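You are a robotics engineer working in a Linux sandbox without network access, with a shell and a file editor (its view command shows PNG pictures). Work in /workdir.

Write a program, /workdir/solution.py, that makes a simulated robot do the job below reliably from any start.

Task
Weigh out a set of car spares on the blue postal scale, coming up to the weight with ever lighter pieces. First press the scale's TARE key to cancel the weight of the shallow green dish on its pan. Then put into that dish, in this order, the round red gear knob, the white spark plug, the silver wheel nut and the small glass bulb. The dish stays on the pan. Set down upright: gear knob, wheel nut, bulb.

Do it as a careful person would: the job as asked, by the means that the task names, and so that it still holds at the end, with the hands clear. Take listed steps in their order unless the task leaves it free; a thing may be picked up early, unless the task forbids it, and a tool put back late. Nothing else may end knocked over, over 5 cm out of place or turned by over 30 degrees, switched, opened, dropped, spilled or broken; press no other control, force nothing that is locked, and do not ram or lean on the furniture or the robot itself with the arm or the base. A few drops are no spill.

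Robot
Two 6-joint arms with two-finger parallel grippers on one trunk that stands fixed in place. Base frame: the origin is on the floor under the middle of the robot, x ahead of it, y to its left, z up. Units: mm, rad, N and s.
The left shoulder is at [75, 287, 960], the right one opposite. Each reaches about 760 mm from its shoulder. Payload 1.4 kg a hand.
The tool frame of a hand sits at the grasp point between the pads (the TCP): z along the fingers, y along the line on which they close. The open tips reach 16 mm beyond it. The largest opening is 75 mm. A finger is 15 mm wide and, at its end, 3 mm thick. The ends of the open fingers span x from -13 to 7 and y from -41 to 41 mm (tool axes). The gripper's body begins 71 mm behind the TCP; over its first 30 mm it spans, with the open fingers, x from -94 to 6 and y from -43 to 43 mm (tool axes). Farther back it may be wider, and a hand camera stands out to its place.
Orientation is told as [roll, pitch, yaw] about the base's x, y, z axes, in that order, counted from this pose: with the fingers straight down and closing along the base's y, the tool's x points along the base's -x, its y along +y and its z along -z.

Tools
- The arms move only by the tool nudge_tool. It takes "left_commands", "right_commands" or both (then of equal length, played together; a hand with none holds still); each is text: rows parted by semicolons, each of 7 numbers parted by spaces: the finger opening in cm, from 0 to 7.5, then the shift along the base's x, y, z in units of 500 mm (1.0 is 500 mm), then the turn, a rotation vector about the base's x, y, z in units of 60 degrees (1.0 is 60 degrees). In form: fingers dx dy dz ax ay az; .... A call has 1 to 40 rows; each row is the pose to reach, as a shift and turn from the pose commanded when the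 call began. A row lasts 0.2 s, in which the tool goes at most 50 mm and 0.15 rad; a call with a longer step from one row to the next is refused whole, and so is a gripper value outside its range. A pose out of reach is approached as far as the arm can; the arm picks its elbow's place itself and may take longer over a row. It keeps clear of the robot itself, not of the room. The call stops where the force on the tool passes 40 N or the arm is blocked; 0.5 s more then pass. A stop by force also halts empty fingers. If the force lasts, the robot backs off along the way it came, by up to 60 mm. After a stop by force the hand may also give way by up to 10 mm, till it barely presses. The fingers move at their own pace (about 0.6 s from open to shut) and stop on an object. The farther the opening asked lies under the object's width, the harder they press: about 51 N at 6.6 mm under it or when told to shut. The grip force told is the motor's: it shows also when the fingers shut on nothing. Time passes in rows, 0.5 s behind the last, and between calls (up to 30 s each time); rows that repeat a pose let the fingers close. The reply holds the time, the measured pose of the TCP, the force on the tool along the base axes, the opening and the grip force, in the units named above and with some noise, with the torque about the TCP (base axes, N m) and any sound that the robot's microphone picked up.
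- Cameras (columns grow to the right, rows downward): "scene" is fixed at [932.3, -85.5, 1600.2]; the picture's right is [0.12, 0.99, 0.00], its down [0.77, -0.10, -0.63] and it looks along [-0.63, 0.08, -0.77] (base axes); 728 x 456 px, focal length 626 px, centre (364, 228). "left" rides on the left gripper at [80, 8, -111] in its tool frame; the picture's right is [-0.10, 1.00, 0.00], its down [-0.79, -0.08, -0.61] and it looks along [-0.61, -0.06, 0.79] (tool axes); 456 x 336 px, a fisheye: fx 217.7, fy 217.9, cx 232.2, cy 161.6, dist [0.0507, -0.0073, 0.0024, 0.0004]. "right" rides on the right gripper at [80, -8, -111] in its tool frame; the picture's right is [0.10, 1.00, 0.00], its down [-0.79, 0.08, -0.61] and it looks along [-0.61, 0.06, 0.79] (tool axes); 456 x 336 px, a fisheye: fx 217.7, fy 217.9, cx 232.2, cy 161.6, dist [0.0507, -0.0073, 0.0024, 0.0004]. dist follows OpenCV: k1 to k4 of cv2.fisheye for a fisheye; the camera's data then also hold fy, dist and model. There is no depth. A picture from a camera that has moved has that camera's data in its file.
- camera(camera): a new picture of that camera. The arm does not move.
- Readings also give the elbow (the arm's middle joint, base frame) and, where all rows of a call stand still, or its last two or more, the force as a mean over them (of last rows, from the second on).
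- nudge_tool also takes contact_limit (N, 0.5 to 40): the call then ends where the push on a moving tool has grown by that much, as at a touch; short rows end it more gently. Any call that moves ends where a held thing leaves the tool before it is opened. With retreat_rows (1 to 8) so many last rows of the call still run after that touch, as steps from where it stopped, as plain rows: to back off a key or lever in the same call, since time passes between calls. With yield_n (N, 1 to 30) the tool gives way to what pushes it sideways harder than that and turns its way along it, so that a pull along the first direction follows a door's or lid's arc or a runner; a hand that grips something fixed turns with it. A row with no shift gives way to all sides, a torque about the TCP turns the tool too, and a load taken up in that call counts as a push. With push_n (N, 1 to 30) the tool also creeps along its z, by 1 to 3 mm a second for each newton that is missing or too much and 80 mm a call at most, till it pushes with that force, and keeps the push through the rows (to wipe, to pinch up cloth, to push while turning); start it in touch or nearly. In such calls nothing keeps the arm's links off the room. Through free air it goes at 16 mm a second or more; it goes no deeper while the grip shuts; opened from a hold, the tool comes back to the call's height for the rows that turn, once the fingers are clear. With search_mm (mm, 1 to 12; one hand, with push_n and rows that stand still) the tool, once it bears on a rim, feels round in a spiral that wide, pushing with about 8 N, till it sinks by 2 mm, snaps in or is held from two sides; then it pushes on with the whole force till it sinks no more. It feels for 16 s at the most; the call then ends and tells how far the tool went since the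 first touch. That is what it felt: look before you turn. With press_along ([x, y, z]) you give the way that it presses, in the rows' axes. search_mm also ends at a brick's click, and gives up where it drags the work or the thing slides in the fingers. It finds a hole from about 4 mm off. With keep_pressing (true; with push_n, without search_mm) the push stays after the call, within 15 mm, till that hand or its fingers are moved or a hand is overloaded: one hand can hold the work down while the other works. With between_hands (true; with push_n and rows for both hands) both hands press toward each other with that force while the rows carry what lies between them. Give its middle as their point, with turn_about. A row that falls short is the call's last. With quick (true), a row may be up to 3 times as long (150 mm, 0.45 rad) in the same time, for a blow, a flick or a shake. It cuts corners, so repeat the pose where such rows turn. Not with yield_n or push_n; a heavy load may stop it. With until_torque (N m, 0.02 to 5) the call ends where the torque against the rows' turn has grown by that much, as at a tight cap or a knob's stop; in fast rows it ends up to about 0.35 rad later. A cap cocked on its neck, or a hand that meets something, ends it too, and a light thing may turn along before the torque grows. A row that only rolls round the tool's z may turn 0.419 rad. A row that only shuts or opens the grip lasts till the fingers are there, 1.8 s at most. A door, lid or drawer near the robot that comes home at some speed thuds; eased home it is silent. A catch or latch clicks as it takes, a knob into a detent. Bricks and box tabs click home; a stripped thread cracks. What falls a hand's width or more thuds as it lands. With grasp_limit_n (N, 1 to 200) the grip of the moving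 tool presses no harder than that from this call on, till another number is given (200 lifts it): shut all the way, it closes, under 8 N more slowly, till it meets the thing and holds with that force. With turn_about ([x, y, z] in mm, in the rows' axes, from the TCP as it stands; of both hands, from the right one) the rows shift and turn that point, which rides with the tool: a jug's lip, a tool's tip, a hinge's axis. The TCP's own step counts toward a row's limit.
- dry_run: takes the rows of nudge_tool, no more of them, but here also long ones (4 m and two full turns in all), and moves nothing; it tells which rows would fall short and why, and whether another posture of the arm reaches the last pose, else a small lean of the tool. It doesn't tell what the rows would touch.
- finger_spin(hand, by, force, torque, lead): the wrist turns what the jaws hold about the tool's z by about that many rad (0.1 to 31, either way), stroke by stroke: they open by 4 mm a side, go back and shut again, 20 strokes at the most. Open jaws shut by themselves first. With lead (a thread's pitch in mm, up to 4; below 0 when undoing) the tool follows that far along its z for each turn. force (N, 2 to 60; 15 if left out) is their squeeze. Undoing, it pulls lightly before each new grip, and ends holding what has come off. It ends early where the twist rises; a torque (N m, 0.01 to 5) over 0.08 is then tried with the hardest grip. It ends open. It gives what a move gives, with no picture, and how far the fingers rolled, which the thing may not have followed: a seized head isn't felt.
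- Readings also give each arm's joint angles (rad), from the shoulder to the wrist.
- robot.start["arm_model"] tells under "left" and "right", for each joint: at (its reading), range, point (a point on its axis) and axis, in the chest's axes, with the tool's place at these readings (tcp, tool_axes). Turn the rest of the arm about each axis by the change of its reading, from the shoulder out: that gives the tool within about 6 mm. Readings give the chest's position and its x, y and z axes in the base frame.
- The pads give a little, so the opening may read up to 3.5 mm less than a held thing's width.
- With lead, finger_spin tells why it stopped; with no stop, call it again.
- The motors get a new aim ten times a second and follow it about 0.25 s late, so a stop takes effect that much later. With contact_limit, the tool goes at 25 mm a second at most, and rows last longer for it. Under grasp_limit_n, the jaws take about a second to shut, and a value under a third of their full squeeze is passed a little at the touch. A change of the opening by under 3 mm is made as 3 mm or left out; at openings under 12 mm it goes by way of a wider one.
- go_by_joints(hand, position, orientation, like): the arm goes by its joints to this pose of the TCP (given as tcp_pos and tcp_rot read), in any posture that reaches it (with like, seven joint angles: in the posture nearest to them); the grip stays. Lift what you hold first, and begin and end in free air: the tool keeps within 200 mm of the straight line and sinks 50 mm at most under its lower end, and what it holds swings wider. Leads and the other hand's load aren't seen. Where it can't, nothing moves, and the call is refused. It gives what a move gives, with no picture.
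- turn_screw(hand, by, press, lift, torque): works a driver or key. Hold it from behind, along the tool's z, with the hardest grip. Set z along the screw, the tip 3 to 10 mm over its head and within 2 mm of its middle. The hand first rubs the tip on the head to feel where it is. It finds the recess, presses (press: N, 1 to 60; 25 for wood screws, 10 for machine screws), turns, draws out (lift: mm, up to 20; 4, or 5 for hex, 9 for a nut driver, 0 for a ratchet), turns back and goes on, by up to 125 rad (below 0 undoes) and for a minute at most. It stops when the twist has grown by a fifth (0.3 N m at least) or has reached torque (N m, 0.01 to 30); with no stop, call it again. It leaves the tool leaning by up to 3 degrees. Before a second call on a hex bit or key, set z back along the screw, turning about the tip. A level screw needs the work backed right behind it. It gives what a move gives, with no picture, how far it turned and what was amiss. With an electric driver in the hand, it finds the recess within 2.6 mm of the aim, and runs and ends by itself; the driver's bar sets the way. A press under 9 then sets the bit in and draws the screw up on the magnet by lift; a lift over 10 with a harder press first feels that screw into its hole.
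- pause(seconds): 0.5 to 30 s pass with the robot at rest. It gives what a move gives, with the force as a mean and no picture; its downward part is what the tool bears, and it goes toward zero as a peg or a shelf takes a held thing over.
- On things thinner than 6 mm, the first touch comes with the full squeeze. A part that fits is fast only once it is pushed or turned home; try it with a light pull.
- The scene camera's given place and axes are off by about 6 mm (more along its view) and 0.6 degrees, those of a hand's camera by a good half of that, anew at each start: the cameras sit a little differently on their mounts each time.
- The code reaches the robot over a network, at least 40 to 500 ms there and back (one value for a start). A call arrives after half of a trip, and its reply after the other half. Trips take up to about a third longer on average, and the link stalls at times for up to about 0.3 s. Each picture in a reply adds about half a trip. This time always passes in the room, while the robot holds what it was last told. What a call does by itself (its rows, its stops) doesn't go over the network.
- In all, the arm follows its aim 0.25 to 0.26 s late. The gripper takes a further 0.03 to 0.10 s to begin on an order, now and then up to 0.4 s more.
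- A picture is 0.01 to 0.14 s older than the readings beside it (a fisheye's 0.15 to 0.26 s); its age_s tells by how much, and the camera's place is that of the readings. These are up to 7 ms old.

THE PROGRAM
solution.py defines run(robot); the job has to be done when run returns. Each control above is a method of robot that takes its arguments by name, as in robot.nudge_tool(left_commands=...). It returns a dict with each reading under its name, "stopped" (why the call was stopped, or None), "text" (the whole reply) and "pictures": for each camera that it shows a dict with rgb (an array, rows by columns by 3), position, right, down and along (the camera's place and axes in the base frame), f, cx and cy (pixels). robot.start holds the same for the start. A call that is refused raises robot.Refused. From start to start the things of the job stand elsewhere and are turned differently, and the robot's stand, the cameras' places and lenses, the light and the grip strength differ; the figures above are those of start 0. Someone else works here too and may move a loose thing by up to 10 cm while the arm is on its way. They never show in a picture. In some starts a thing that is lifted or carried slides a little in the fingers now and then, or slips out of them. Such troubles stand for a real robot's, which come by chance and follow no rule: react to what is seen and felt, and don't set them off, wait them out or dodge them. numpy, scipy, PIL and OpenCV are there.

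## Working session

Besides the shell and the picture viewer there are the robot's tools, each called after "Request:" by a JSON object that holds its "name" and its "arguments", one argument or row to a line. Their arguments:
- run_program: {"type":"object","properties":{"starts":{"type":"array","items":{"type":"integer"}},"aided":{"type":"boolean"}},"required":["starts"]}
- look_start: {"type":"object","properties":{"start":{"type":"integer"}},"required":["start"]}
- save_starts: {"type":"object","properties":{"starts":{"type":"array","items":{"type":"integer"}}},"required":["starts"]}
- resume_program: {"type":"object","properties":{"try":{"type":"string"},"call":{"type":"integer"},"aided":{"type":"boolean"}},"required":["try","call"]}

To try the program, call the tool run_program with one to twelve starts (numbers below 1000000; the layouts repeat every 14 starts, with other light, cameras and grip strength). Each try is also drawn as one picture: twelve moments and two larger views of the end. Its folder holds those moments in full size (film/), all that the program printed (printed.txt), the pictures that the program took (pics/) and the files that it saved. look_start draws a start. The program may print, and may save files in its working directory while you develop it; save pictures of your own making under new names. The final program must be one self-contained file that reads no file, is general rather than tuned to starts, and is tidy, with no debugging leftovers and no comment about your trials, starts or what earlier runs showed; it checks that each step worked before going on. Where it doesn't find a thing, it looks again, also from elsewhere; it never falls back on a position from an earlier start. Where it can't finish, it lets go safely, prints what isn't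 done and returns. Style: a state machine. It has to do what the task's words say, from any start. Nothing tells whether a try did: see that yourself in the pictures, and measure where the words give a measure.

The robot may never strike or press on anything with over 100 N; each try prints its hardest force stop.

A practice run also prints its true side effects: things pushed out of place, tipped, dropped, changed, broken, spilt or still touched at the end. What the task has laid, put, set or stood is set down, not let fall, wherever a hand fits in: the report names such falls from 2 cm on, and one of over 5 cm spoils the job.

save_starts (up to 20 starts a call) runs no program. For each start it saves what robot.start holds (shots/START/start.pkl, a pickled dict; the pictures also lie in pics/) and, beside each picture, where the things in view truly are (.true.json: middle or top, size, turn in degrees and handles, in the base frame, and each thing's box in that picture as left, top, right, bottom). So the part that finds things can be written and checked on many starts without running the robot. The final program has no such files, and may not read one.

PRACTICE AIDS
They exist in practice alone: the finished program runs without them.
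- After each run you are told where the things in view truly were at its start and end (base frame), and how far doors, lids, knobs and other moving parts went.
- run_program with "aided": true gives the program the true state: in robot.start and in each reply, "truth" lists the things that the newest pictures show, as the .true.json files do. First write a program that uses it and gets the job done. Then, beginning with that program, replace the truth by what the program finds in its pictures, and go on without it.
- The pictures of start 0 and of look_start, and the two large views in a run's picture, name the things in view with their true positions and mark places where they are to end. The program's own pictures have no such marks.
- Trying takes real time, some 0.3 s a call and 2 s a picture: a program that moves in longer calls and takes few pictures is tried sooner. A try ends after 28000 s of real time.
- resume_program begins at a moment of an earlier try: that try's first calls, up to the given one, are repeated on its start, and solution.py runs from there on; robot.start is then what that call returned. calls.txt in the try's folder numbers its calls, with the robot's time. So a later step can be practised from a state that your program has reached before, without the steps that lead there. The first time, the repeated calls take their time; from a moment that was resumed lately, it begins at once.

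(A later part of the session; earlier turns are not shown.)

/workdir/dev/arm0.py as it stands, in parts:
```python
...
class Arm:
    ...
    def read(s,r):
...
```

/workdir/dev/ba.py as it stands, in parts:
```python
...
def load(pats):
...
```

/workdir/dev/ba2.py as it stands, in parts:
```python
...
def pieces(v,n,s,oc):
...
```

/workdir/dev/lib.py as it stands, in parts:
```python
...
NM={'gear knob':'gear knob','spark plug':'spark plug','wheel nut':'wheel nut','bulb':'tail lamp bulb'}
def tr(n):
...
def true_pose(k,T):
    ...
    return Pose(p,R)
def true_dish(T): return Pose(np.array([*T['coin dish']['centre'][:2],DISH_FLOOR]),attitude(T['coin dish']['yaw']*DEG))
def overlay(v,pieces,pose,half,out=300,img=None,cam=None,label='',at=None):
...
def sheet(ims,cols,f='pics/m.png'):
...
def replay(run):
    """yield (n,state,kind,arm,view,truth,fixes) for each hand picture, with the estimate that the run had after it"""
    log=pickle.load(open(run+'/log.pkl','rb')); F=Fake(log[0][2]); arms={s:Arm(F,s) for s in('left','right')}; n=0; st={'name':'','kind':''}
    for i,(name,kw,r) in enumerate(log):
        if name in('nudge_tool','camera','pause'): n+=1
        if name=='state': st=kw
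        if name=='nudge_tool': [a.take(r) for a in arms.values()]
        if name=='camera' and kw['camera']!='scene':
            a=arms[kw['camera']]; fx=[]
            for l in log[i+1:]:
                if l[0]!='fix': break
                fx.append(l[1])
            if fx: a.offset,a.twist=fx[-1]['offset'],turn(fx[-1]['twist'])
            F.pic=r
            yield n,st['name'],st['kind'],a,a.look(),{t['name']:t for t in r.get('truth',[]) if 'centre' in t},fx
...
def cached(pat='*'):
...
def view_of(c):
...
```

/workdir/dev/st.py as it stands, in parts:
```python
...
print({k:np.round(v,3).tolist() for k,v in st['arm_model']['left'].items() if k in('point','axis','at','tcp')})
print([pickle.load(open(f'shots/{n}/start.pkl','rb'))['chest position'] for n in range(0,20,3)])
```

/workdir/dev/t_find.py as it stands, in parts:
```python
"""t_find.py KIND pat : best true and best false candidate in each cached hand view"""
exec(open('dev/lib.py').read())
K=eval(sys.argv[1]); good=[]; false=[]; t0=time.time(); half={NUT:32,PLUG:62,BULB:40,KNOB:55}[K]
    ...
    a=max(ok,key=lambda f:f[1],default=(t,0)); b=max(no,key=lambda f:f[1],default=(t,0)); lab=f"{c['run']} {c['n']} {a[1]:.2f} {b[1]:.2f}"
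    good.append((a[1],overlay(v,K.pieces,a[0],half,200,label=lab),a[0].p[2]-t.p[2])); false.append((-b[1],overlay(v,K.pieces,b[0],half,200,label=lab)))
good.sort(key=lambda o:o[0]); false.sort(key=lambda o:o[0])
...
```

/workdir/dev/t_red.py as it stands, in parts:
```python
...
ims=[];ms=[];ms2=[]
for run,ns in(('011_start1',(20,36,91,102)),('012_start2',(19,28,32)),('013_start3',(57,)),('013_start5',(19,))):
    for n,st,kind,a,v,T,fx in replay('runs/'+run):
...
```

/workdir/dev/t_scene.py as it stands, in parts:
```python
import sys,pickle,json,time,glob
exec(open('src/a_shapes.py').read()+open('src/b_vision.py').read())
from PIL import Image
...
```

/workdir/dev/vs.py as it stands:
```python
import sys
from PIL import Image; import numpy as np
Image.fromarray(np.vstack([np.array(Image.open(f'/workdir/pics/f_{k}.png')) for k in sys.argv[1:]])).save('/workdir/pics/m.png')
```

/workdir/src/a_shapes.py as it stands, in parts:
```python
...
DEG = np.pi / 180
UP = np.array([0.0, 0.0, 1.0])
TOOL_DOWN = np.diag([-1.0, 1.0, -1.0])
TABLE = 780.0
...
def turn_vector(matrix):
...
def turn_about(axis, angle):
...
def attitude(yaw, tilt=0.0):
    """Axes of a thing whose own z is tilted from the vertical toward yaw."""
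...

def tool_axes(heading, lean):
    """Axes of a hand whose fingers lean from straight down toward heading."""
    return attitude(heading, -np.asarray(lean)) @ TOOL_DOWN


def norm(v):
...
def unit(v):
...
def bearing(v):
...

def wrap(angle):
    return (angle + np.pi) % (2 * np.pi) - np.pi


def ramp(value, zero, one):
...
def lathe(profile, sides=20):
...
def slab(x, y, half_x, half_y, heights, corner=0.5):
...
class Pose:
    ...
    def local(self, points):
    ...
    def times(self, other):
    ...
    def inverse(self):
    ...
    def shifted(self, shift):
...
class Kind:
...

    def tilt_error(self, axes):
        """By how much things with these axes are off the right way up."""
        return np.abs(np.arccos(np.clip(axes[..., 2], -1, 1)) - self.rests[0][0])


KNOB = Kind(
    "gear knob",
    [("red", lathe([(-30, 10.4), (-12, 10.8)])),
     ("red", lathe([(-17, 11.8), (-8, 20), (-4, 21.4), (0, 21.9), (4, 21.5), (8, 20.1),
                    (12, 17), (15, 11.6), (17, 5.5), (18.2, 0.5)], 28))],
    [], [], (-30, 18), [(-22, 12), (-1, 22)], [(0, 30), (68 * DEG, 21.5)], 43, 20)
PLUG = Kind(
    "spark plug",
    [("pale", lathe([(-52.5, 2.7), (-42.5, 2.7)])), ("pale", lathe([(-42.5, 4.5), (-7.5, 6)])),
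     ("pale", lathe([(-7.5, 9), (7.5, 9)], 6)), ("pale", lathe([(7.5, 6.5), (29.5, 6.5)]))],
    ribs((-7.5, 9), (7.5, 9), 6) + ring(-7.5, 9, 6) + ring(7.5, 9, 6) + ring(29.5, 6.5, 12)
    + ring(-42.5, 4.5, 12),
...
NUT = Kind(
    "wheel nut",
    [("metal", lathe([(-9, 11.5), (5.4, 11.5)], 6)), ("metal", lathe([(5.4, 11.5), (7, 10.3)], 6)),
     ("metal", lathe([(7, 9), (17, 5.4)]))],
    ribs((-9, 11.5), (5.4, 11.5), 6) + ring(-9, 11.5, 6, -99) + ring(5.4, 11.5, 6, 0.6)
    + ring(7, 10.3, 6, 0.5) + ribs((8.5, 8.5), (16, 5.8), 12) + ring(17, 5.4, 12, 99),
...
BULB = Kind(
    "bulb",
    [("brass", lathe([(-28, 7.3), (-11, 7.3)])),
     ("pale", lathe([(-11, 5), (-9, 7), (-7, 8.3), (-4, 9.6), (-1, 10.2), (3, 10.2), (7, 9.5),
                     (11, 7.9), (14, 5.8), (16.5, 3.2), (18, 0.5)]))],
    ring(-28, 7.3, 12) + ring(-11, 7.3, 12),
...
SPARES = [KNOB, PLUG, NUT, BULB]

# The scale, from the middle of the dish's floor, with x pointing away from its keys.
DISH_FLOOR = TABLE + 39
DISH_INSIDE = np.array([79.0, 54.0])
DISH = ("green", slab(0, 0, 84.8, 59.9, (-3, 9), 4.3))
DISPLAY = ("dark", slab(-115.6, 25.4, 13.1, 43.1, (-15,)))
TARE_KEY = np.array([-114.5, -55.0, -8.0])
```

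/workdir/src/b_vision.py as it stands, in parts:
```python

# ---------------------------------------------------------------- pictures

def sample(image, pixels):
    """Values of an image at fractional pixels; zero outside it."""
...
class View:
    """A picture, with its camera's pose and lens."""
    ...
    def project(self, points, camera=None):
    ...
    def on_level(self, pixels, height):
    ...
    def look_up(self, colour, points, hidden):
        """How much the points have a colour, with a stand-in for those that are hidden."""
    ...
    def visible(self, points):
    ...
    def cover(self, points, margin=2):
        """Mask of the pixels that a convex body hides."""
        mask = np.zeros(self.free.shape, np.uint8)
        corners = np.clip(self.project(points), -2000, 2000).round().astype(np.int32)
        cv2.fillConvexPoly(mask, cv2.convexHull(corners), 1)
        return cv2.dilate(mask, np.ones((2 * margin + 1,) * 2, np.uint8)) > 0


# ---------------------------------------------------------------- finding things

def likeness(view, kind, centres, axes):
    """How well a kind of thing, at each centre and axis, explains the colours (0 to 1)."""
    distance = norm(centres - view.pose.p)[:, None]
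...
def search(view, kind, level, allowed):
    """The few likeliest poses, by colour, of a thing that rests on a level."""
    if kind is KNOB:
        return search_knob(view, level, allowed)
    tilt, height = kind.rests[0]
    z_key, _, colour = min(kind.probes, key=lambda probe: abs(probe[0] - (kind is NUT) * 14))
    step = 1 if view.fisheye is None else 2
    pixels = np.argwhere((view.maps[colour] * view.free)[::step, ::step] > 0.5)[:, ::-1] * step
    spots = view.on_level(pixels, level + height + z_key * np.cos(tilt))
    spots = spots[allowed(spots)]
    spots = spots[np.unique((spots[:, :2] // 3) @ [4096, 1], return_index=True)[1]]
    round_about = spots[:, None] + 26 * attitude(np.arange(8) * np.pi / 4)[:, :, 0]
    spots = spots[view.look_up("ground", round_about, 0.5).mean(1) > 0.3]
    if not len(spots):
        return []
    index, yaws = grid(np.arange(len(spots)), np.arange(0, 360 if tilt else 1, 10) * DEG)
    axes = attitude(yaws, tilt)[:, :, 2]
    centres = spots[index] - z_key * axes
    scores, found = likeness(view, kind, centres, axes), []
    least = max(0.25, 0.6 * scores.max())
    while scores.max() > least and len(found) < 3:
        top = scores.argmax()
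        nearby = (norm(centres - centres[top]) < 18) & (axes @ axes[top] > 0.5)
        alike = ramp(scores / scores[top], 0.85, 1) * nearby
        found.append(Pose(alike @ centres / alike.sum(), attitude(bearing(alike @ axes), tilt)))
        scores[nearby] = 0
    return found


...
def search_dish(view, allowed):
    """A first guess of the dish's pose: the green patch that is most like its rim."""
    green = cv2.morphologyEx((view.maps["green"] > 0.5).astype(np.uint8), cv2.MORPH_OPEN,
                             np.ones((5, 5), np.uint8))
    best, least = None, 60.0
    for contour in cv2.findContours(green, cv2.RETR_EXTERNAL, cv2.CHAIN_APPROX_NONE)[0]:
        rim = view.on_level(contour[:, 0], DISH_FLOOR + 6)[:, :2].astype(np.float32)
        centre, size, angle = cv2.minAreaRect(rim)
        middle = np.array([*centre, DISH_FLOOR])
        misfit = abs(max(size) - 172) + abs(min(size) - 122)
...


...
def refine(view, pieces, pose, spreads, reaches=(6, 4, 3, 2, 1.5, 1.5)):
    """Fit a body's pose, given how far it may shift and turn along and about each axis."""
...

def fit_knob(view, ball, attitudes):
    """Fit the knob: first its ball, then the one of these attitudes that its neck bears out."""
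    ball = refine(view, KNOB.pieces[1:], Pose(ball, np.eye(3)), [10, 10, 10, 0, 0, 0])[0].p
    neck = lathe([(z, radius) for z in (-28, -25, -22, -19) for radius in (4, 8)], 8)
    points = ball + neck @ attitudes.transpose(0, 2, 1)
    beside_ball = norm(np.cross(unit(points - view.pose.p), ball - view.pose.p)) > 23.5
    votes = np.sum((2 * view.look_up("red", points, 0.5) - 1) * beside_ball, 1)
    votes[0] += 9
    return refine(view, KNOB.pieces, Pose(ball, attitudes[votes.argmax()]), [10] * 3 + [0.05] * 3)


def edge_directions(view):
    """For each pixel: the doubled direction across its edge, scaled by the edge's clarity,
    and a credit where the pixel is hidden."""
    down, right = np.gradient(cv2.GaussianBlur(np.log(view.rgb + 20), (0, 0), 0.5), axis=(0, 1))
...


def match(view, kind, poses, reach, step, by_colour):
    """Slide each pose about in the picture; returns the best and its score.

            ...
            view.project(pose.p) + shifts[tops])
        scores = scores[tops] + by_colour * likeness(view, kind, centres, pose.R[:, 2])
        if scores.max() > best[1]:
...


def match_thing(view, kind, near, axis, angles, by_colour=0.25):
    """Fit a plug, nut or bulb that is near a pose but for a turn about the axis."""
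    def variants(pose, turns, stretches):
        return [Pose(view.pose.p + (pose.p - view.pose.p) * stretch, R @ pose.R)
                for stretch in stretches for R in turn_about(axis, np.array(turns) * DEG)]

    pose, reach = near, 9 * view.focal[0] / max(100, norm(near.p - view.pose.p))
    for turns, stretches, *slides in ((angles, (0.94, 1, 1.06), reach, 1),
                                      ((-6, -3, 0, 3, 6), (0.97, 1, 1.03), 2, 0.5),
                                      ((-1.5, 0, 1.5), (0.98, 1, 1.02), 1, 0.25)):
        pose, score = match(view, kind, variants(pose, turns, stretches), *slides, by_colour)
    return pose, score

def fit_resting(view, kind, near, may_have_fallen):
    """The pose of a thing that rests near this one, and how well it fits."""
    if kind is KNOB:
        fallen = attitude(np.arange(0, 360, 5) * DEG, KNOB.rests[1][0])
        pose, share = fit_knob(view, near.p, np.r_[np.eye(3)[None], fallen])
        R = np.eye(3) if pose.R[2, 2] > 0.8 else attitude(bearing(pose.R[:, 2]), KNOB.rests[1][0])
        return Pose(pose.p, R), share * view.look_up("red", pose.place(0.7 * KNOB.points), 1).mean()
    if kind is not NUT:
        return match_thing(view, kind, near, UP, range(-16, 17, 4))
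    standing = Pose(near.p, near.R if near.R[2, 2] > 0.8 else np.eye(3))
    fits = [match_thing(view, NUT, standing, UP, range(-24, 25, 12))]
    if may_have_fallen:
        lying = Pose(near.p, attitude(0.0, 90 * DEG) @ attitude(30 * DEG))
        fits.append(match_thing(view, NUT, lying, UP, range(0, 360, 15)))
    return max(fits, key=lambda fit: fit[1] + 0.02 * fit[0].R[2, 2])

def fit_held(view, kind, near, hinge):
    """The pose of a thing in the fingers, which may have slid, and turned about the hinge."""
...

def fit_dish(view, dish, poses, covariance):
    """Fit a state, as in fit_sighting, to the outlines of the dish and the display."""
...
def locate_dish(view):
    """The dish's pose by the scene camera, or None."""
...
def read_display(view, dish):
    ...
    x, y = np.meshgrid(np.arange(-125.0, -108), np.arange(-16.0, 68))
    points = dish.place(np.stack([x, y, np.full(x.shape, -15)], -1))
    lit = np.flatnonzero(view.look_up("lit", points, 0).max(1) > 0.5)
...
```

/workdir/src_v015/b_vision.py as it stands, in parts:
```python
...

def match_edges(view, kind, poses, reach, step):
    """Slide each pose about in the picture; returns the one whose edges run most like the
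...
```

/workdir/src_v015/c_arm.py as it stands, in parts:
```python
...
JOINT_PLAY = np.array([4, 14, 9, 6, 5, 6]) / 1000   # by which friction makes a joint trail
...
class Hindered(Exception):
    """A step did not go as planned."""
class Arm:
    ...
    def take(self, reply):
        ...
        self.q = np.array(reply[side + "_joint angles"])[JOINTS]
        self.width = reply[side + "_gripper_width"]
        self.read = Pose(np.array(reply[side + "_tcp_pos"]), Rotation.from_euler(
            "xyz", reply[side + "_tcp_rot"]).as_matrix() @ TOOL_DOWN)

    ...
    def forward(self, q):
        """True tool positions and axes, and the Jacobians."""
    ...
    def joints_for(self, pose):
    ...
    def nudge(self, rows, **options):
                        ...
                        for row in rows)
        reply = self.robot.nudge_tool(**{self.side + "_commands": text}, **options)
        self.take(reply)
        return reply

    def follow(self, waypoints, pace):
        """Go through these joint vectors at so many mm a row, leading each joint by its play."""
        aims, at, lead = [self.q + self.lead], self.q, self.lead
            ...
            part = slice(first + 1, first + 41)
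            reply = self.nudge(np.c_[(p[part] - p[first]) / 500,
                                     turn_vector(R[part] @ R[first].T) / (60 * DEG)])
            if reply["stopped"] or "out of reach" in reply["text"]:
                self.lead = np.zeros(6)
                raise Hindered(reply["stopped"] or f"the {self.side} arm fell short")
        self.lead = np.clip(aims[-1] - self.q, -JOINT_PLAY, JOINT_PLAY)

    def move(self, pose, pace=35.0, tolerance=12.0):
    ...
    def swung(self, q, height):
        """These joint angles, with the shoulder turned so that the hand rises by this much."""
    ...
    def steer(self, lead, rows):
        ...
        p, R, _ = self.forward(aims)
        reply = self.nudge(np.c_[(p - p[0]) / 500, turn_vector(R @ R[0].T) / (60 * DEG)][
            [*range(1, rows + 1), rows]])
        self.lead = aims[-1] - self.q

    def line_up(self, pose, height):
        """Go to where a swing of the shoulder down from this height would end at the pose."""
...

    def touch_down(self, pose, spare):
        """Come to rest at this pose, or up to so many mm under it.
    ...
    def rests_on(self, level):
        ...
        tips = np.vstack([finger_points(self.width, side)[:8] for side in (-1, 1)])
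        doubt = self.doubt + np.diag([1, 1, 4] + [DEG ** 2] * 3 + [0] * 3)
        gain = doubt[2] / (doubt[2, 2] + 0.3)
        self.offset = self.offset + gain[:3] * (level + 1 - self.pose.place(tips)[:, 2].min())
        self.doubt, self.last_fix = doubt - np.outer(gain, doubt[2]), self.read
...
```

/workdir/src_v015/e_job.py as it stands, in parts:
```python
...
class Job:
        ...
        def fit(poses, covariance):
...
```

View /workdir/pics/m.png

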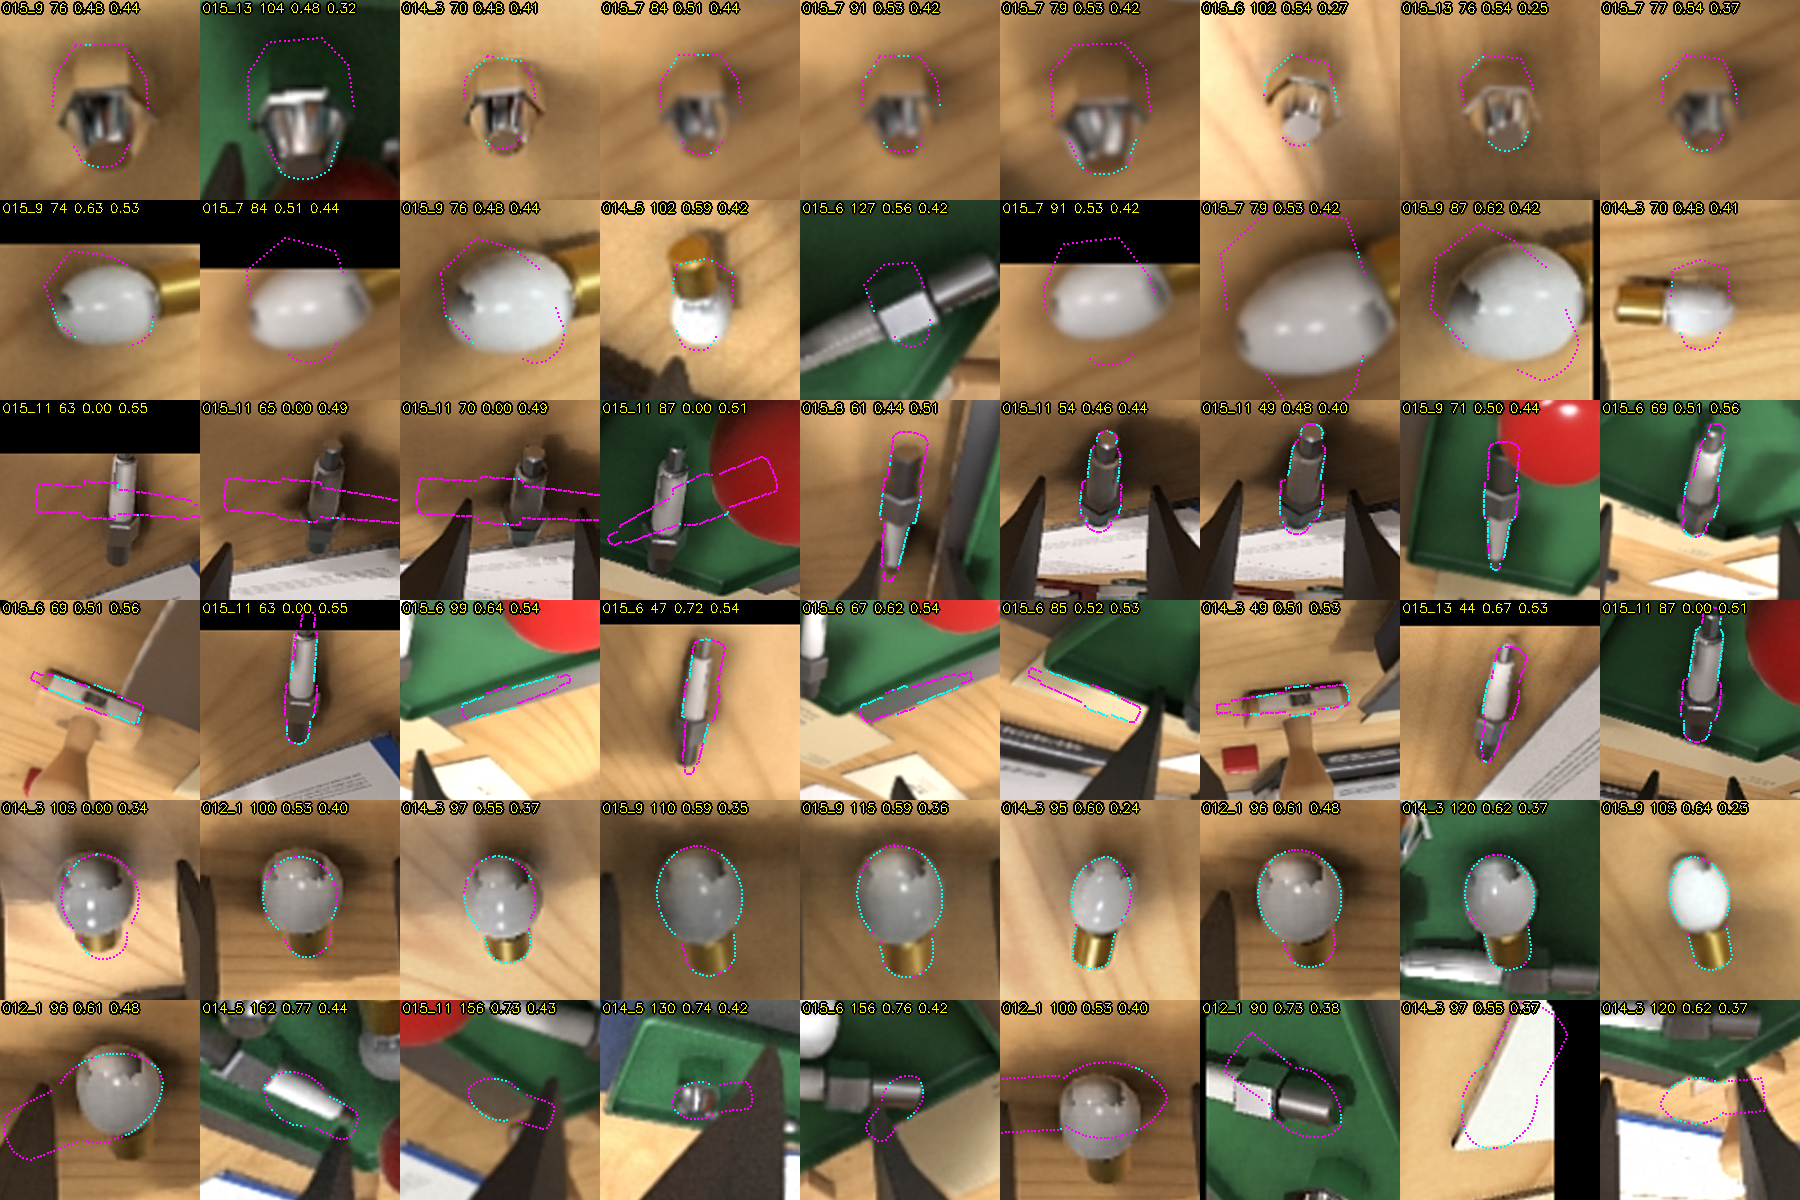

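```bash
cd /workdir && python - <<'E'
p='src/a_shapes.py'; s=open(p).read()
s=s.replace('''def tool_axes(heading, lean):
    """Axes of a hand whose fingers lean from straight down toward heading."""
    return attitude(heading, -np.asarray(lean)) @ TOOL_DOWN
''','''def tool_axes(heading, lean, roll=0.0):
    """Axes of a hand whose fingers lean from straight down toward heading, and to its left."""
    return attitude(heading) @ turn_about([1.0, 0.0, 0.0], roll) @ attitude(0.0, -lean) @ TOOL_DOWN
''')
s=s.replace('''    def tilt_error(self, axes):
        """By how much things with these axes are off the right way up."""
        return np.abs(np.arccos(np.clip(axes[..., 2], -1, 1)) - self.rests[0][0])
''','''    def rest(self, pose):
        """The way of resting that this pose is nearest to."""
        return min(self.rests, key=lambda rest: abs(rest[0] - tilt_of(pose.R[:, 2])))

    def right_way_up(self, pose):
        return self.rest(pose) is self.rests[0]
''')
s=s.replace('''def wrap(angle):''','''def tilt_of(axes):
    return np.arccos(np.clip(axes[..., 2], -1, 1))


def wrap(angle):''')
a=s.index('# The scale, from the middle')
s=s[:a]+'''# The scale, from the middle of the dish's floor, with x pointing away from its keys.
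DECK, PAN, DISH_FLOOR = TABLE + 24, TABLE + 36, TABLE + 40
DISH_INSIDE = np.array([79.0, 54.0])
DISH = ("green", slab(0, 0, 84.8, 59.9, (-4, 8), 4.3))
DISPLAY = ("dark", slab(-115.6, 25.4, 13.1, 43.1, (DECK - DISH_FLOOR,)))
TARE_KEY = np.array([-114.5, -55.0, -9.0])
'''
open(p,'w').write(s)

p='src/b_vision.py'; s=open(p).read()
s=s.replace("DISH_FLOOR + 6)","DISH_FLOOR + 5)").replace("np.full(x.shape, -15)","np.full(x.shape, DECK - DISH_FLOOR)")
a=s.index('def fit_held('); b=s.index('def fit_dish(')
s=s[:a]+s[b:]
s=s.replace('''def match_thing(view, kind, near, axis, angles, by_colour=0.25):
    """Fit a plug, nut or bulb that is near a pose but for a turn about the axis."""''','''def match_thing(view, kind, near, yaws):
    """Fit a plug, nut or bulb that is near a pose, turned by about one of these angles."""''')
s=s.replace("for R in turn_about(axis, np.array(turns) * DEG)]","for R in attitude(np.array(turns) * DEG)]").replace("in ((angles, (0.94","in ((yaws, (0.94").replace(", *slides, by_colour)",", *slides)")
s=s.replace("reach, step, by_colour):","reach, step):").replace("+ by_colour * likeness","+ 0.25 * likeness").replace("near, UP, range","near, range").replace("standing, UP, range","standing, range").replace("lying, UP, range","lying, range")
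open(p,'w').write(s)

p='src/c_arm.py'; s=open(p).read()
s=s.replace('''        self.take(reply)
        return reply
''','''        self.take(reply)
        if reply["stopped"] or "out of reach" in reply["text"]:
            self.lead = np.zeros(6)
            raise Hindered(reply["stopped"] or f"the {self.side} arm fell short")
''')
s=s.replace('''            reply = self.nudge(np.c_[(p[part] - p[first]) / 500,
                                     turn_vector(R[part] @ R[first].T) / (60 * DEG)])
            if reply["stopped"] or "out of reach" in reply["text"]:
                self.lead = np.zeros(6)
                raise Hindered(reply["stopped"] or f"the {self.side} arm fell short")
        self.lead = np.clip(aims[-1] - self.q, -JOINT_PLAY, JOINT_PLAY)
''','''            self.nudge(np.c_[(p[part] - p[first]) / 500,
                             turn_vector(R[part] @ R[first].T) / (60 * DEG)])
        self.lead = np.clip(aims[-1] - self.q, -JOINT_PLAY, JOINT_PLAY)
        if self.support > 6.5 and self.pose.p[2] > p[-1, 2] + 5:
            raise Hindered(f"the {self.side} hand came down on something")
''')
s=s.replace('''        self.width = reply[side + "_gripper_width"]
''','''        self.width = reply[side + "_gripper_width"]
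        self.support = reply[side + "_force"][2]
''')
s=s.replace('''        reply = self.nudge(np.c_[(p - p[0]) / 500, turn_vector(R @ R[0].T) / (60 * DEG)][
            [*range(1, rows + 1), rows]])
''','''        steps = np.c_[(p - p[0]) / 500, turn_vector(R @ R[0].T) / (60 * DEG)]
        self.nudge(np.vstack([steps[1:], steps[-1]]))
''')
a=s.index('    def line_up('); b=s.index('    def touch_down(')
s=s[:a]+'''    def come_down(self, pose, heights):
        """Pass through the places from which swings down by these heights would end at the pose."""
        self.follow([self.swung(self.joints_for(pose), height) for height in heights], pace=12)

    def line_up(self, pose, height):
        """Come down to this height, and correct till a swing from there would end at the pose."""
        for _ in range(4):
            self.come_down(pose, [height])
            landing = self.swung(self.q, pose.p[2] - self.pose.p[2])
            if norm(self.forward(landing[None])[0][0] - pose.p) < 1.5:
                return

    def rise(self, height):
        """Swing the hand up by this much."""
        goal = self.read.p[2] + height
        for _ in range(5):
            if goal - self.read.p[2] > 6:
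                self.follow([self.swung(self.q, goal - self.read.p[2])], pace=10)

'''+s[b:]
s=s.replace('''        doubt = self.doubt + np.diag([1, 1, 4]''','''        excess = self.pose.place(tips)[:, 2].min() - level - 1
        if excess > 11:
            raise Hindered("a finger came down on something")
        doubt = self.doubt + np.diag([1, 1, 4]''')
s=s.replace("self.offset + gain[:3] * (level + 1 - self.pose.place(tips)[:, 2].min())","self.offset - gain[:3] * excess")
open(p,'w').write(s)
E
cat > src/b_world.py <<'E'


# ---------------------------------------------------------------- what is where

class Desk:
    """What is known of the scale and the spares, and how pictures add to it."""

    def __init__(self):
        self.dish = None
        self.things = {}        # the pose of each spare that has been found
        self.upset = set()      # the spares that may have fallen, or fallen over
        self.misses = []        # (spare, place) where a closer look did not find it

    def level_at(self, points):
        """The height of what a thing at each of these places rests on."""
        x, y, _ = np.moveaxis(self.dish.local(points), -1, 0)
        return np.select([(abs(x) < 82) & (abs(y) < 57), (abs(x) < 86) & (abs(y) < 101),
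                          (abs(x + 28) < 113) & (abs(y) < 86)], [DISH_FLOOR, PAN, DECK], TABLE)

    def at_rest(self, kind, seen):
        """A spare's pose, with the height at which it rests there."""
        return Pose(np.r_[seen.p[:2], self.level_at(seen.p) + kind.rest(seen)[1]], seen.R)

    def in_place(self, kind):
        pose = self.things[kind]
        ends = pose.place(np.outer(kind.ends, UP))
        return kind.right_way_up(pose) and (self.level_at(ends) == DISH_FLOOR).all()

    def guesses(self, view, kind, level, reach):
        """Where the colours suggest a spare on a level, within reach of where it was."""
        def allowed(points):
            x, y, _ = np.moveaxis(self.dish.local(points), -1, 0)
            in_front = self.level_at(view.on_level(view.project(points), PAN))
            near = reach is None or norm((points - self.things[kind].p)[..., :2]) < reach
            return ((self.level_at(points) == level) & ((level >= PAN) | (in_front < PAN))
                    & (x > -210) & (x < (400 if kind in self.upset else 190)) & (abs(y) < 560) & near)

        return search(view, kind, level, allowed)

    def find(self, view, kind, reach=None):
        """The pose at which a view shows a spare, with the level that it rests on, or None."""
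        known, upset = self.things.get(kind), kind in self.upset
        guesses = [known] if known and view.visible(known.p) else []
        for level in (TABLE, DISH_FLOOR, PAN, DECK)[:4 if upset else 2]:
            guesses += self.guesses(view, kind, level, reach)
        best, highest = None, 0.43
        for guess in guesses:
            seen, score = fit_resting(view, kind, guess, upset)
            if known:
                score -= 0.06 * ramp(norm(guess.p - known.p), 15, 45)
            score -= 0.05 * (reach is None) * sum(other is kind and norm(place - guess.p) < 25
                                                  for other, place in self.misses)
            if score > highest:
                best, highest = (seen, self.level_at(guess.p)), score
        print("fit", round(highest, 2) if best else None)
        return best

    def locate_all(self, view):
        """Seek every spare all over a view; returns the poses of those that it shows."""
        found = {}
        for kind in (KNOB, BULB, PLUG, NUT):
            sighting = self.find(view, kind)
            if sighting:
                seen, level = sighting
                found[kind] = Pose(view.on_level(view.project(seen.p), level + kind.rest(seen)[1]),
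                                   seen.R)
                view.hide(kind, seen, 2)
        return found
E
python - <<'E'
p='/workdir/src/b_vision.py'; s=open(p).read()
s=s.replace('''np.uint8)) > 0

''','''np.uint8)) > 0

    def hide(self, kind, pose, margin):
        for _, points in kind.pieces:
            self.free[self.cover(pose.place(points), margin)] = 0

''',1)
open(p,'w').write(s)
E
cat > dev/t_survey.py <<'E'
"""scene-camera finding on shots and logged scene pictures"""
exec(open('dev/lib.py').read())
sc=[]
def print(*a): sc.append(a[1])
def cases():
    for n in eval(sys.argv[1]):
        st=pickle.load(open(f'shots/{n}/start.pkl','rb')); yield f'shot{n}',st,st['pictures']['scene'],tr(n)
    for run in sorted(sum((glob.glob('runs/'+a) for a in sys.argv[2:]),[])):
        log=pickle.load(open(run+'/log.pkl','rb')); n=k=0
        for name,kw,r in log:
            if name in('nudge_tool','camera','pause'): n+=1
            if name=='camera' and kw['camera']=='scene' and n>1 and k<int(os.environ.get('N',2)):
                k+=1; yield f'{run[5:]} {n}',log[0][2],r['pictures']['scene'],{t['name']:t for t in r['truth'] if 'centre' in t}
E={k:[] for k in SPARES}; S=[]; F=[]; t0=time.time(); ims=[]
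for name,st,pic,T in cases():
    desk=Desk(); v=View(pic); desk.dish=locate_dish(v); desk.upset=set(SPARES) if os.environ.get('UP') else set()
    if desk.dish is None: builtins.print(name,'NO DISH'); continue
    D=true_dish(T if 'coin dish' in T else {t['name']:t for t in st['truth'] if 'centre' in t})
    sc.clear(); found=desk.locate_all(v); S.append([x or 0 for x in sc]); sc.clear(); ghosts=desk.locate_all(v); F.append([x or 0 for x in sc])
    for k,p in ghosts.items(): ims.append(overlay(v,k.pieces,p,40,200,label=f'ghost {name} {F[-1][[KNOB,BULB,PLUG,NUT].index(k)]}'))
    for k in SPARES:
        if NM[k.name] not in T: continue
        p=found.get(k); t=true_pose(k,T); t.p[2]+=40*(T[NM[k.name]]['centre'][2]>815); M=desk.dish.times(D.inverse())
        if p is None: ims.append(overlay(v,None,M.times(t),40,200,label=f'none {name}')); continue
        e=desk.dish.local(p.p)-D.local(t.p); ang=np.degrees(np.arccos(min(1,p.R[:,2]@t.R[:,2])))
        if norm(e)>8 or ang>12 or T[NM[k.name]]['tilt']>10: ims.append(overlay(v,k.pieces,p,40,200,label=f'{name} {norm(e):.0f} {ang:.0f}'))
        else: E[k].append([*e,ang])
for k in E: builtins.print(k.name,np.mean(E[k],0),np.std(E[k],0))
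builtins.print('scores K B P N',100*np.percentile(S,[0,10,50],axis=0),'%.1fs'%((time.time()-t0)/len(S)),len(ims))
sheet(ims[:27] or [np.zeros((200,200,3),np.uint8)],9,os.environ.get('O','pics/m.png'))
E
export OMP_NUM_THREADS=1; O=pics/f_a.png python dev/t_survey.py 'range(20)' & O=pics/f_b.png UP=1 python dev/t_survey.py '[]' '01[1-5]*'; wait; python dev/vs.py a b
```

```text
gear knob [ 1.4 -0.2 -0.   0. ] [1.9 2.4 0.  0. ]
spark plug [ 2.   0.3 -0.   0.7] [2.1 2.4 0.  0.7]
wheel nut [ 3.3 -0.1  0.   0. ] [1.8 2.1 0.  0. ]
bulb [2.5 0.3 0.  4.4] [1.6 2.2 0.  3.6]
scores K B P N [[80.  53.  54.  43. ]
 [85.  58.  60.  46. ]
 [93.  64.5 67.  56. ]] 7.3s 5
gear knob [ 1.1  0.2 -0.   0. ] [1.6 0.7 0.  0. ]
spark plug [1.9 0.7 0.  1.2] [2.2 0.9 0.  1. ]
wheel nut [2.1 0.7 0.  0. ] [1.9 1.3 0.  0. ]
bulb [2.  0.8 0.  4.8] [1.9 2.4 0.  3.8]
scores K B P N [[ 0.   0.  49.  52. ]
 [75.6 44.8 55.4 53.8]
 [87.  60.  64.  55. ]] 19.0s 20
```

View /workdir/pics/m.png

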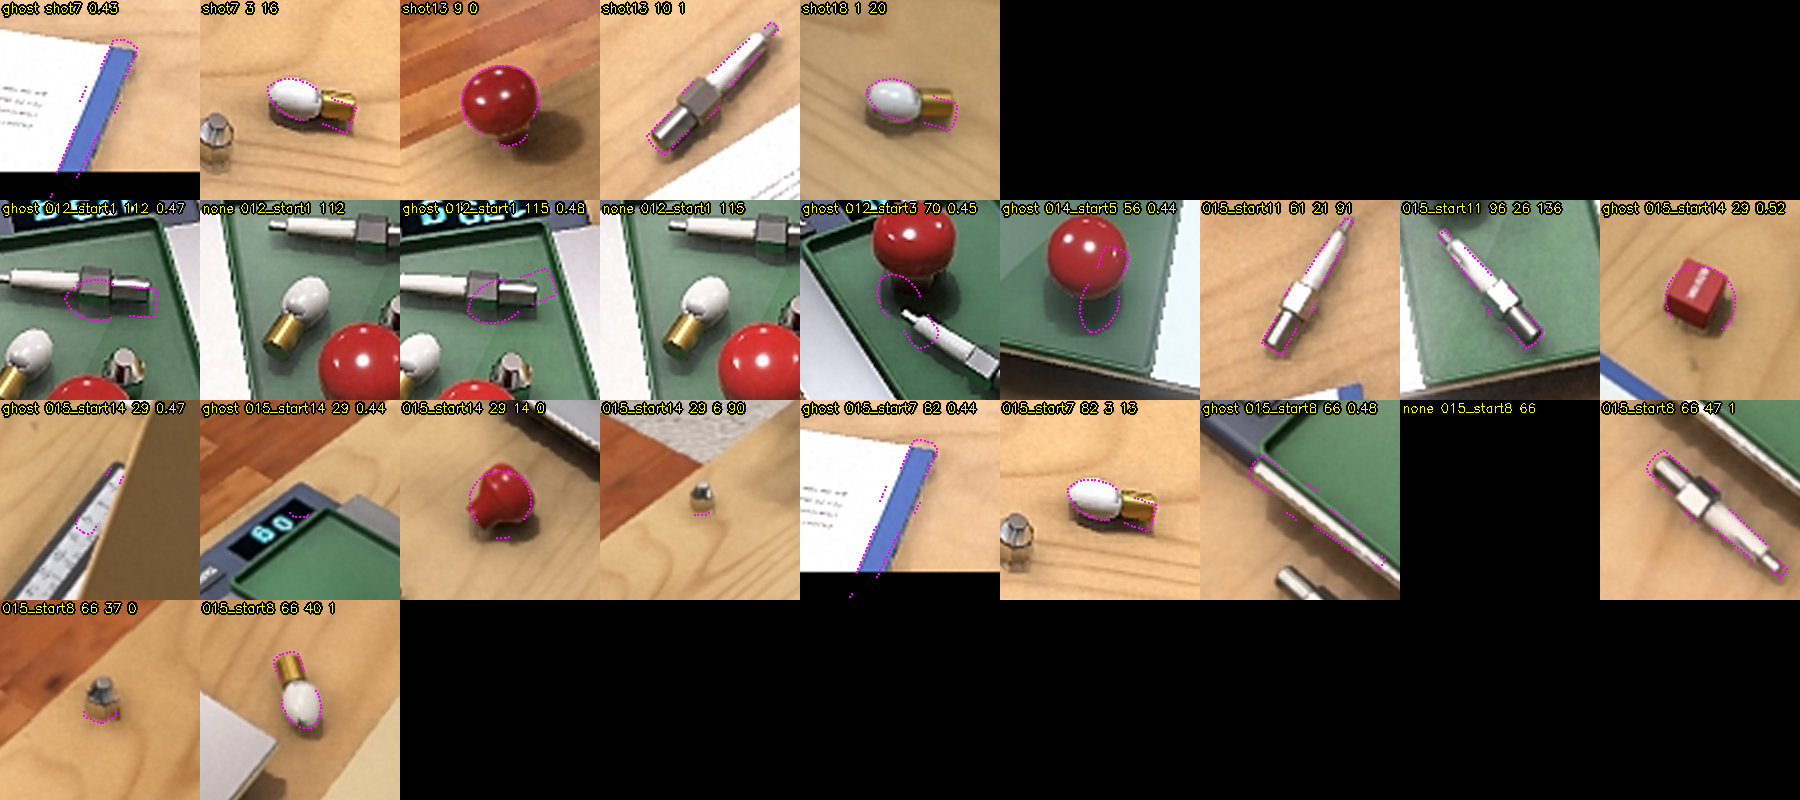

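```bash
cd /workdir && export OMP_NUM_THREADS=1 && python - <<'E'
p='/workdir/src/b_vision.py'; s=open(p).read()
a=s.index('def fit_knob('); b=s.index('def edge_directions(')
s=s[:a]+'''def fit_knob(view, ball, likely, others):
    """Fit the knob, in the likely attitude or another one; returns its pose and a score."""
    ball = refine(view, KNOB.pieces[1:], Pose(ball, likely), [10, 10, 10, 0, 0, 0])[0].p
    neck = lathe([(z, radius) for z in (-28, -25, -22, -19) for radius in (4, 8)], 8)
    points = ball + neck @ others.transpose(0, 2, 1)
    beside_ball = norm(np.cross(unit(points - view.pose.p), ball - view.pose.p)) > 22
    votes = np.sum((2 * view.look_up("red", points, 0.5) - 0.7) * beside_ball, 1)
    region = view.cover(ball + lathe([(-36, 15), (-15, 36), (15, 36), (36, 15)], 8)) * view.free
    red = cv2.morphologyEx(view.maps["red"], cv2.MORPH_CLOSE, np.ones((7, 7))) * region
    fits = []
    for R, weight in ((likely, 1), (others[votes.argmax()], 0.95)):
        pose, share = refine(view, KNOB.pieces, Pose(ball, R), [10] * 3 + [0.08] * 3)
        shape = region * np.any([view.cover(pose.place(p), 0) for _, p in KNOB.pieces], 0)
        overlap = np.minimum(shape, red).sum() / (np.maximum(shape, red).sum() + 1)
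        fits.append((pose, weight * share * overlap))
    return max(fits, key=lambda fit: fit[1])


'''+s[b:]
s=s.replace('''        pose, share = fit_knob(view, near.p, np.r_[np.eye(3)[None], fallen])''','''        pose, score = fit_knob(view, near.p, np.eye(3), fallen)''')
s=s.replace('''return Pose(pose.p, R), share * view.look_up("red", pose.place(0.7 * KNOB.points), 1).mean()''','''return Pose(pose.p, R), score''')
s=s.replace("    if may_have_fallen:\n","    if may_have_fallen and norm(near.p - view.pose.p) < 300:\n")
open(p,'w').write(s)
p='/workdir/src/b_world.py'; s=open(p).read()
s=s.replace("best, highest = None, 0.43","best, highest = None, 0.43 if view.fisheye else 0.39")
open(p,'w').write(s)
E
cat >> dev/lib.py <<'E'
def pic_at(run,n):
    log=pickle.load(open(glob.glob('runs/'+run)[0]+'/log.pkl','rb')); _,kw,r=[l for l in log if l[0] in('nudge_tool','camera','pause')][n-1]
    return View(r['pictures'][kw['camera']]),{t['name']:t for t in r.get('truth',[]) if 'centre' in t}
E
python - <<'E'
exec(open('dev/lib.py').read())
v,T=pic_at('012_start1',112); d=Desk(); d.dish=locate_dish(v); M=d.dish.times(true_dish(T).inverse()); t=M.times(true_pose(BULB,T).shifted([0,0,40]))
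ims=[overlay(v,None,t,50,250,img=v.maps[m],label=m) for m in ('ground','pale','brass','green')]
print(likeness(v,BULB,t.p[None],t.R[:,2]),fit_resting(v,BULB,t,False)[1],sample(v.rgb,v.project(t.p+[0,25,-10])))
for r,n in (('015_start14',29),('011_start1',63)):
    v,T=pic_at(r,n); d=Desk(); d.dish=locate_dish(v); p=d.find(v,KNOB)[0]; ims.append(overlay(v,KNOB.pieces,p,30,250))
sheet(ims,6)
E
```

```text
[0.1] 0.5357873449715955 [106.5 128.3 108.6]
fit 0.51
fit 0.92
```

View /workdir/pics/m.png

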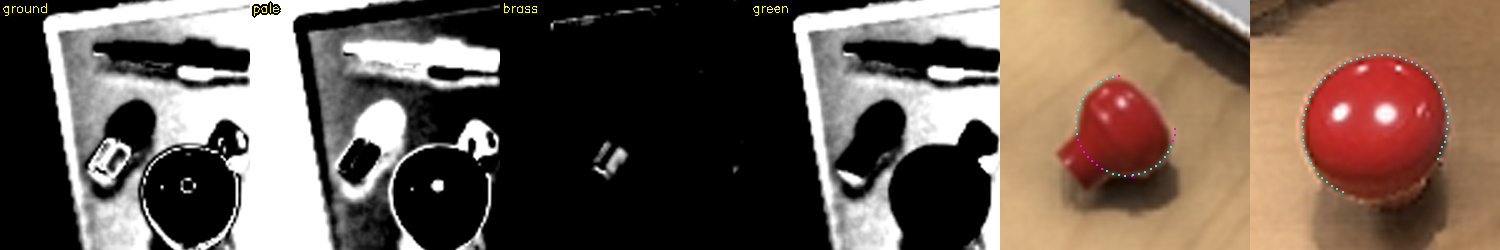

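```bash
cd /workdir && export OMP_NUM_THREADS=1 && python - <<'E'
p='/workdir/src/b_vision.py'; s=open(p).read()
a=s.index('def fit_knob('); b=s.index('def edge_directions(')
s=s[:a]+'''def fit_knob(view, ball, attitudes):
    """Fit the knob from each attitude, the likeliest first; returns the best pose and its score."""
    region = view.cover(ball + lathe([(-42, 18), (-18, 42), (18, 42), (42, 18)], 8)) * view.free
    red = cv2.morphologyEx(view.maps["red"], cv2.MORPH_CLOSE, np.ones((7, 7))) * region
    fits = []
    for R in attitudes:
        pose, share = refine(view, KNOB.pieces, Pose(ball, R), [10] * 3 + [0.06] * 3)
        shape = region * np.any([view.cover(pose.place(p), 0) for _, p in KNOB.pieces], 0)
        overlap = np.minimum(shape, red).sum() / (np.maximum(shape, red).sum() + 1)
        fits.append((pose, share * overlap * (0.95 if fits else 1)))
    return max(fits, key=lambda fit: fit[1])


'''+s[b:]
s=s.replace("fallen = attitude(np.arange(0, 360, 5) * DEG","fallen = attitude(np.arange(0, 360, 15) * DEG").replace("fit_knob(view, near.p, np.eye(3), fallen)","fit_knob(view, near.p, [np.eye(3), *fallen])")
s=s.replace("least = max(0.25,","least = max(0.15,")
open(p,'w').write(s)
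E
sed -i 's/label=lab),a\[0\]/label=lab+" %.1f"%a[0].R[2,2]),a[0]/; s/good.append((a\[1\],/good.append((a[1]-.3*(K is KNOB and a[0].R[2,2]<.9),/' dev/t_find.py
python - <<'E' &
exec(open('dev/lib.py').read())
ims=[]
for r,n in (('015_start14',29),('011_start1',63)):
    v,T=pic_at(r,n); d=Desk(); d.dish=locate_dish(v); p=d.find(v,KNOB)[0]; ims.append(overlay(v,KNOB.pieces,p,30,200))
for c in cached('015_start13'):
    if c['n']>=62 and 'gear knob' in c['T'] and len(ims)<9:
        v=view_of(c); d=Desk(); d.dish=Pose(*c['dish']); r=d.find(v,KNOB)
        if r: ims.append(overlay(v,KNOB.pieces,r[0],7000/norm(r[0].p-v.pose.p)*1.3,200,label=f"{c['n']} {bearing(r[0].R[:,2])/DEG:.0f} {r[0].R[2,2]:.1f}"))
sheet(ims,9,'pics/f_a.png')
E
python dev/t_find.py KNOB '01[45]*'; wait; python dev/vs.py a KNOB
```

```text
fit 0.8
fit 0.91
fit 0.69
fit 0.77
fit 0.81
fit 0.82
fit None
fit None
fit None
fit None
fit 0.74
fit 0.67
gear knob 46 true [ 0.  69.1 80.1 88.7 95.9] false [ 1.9  3.6  6.8 89.4] dz 0.3 0.5s
```

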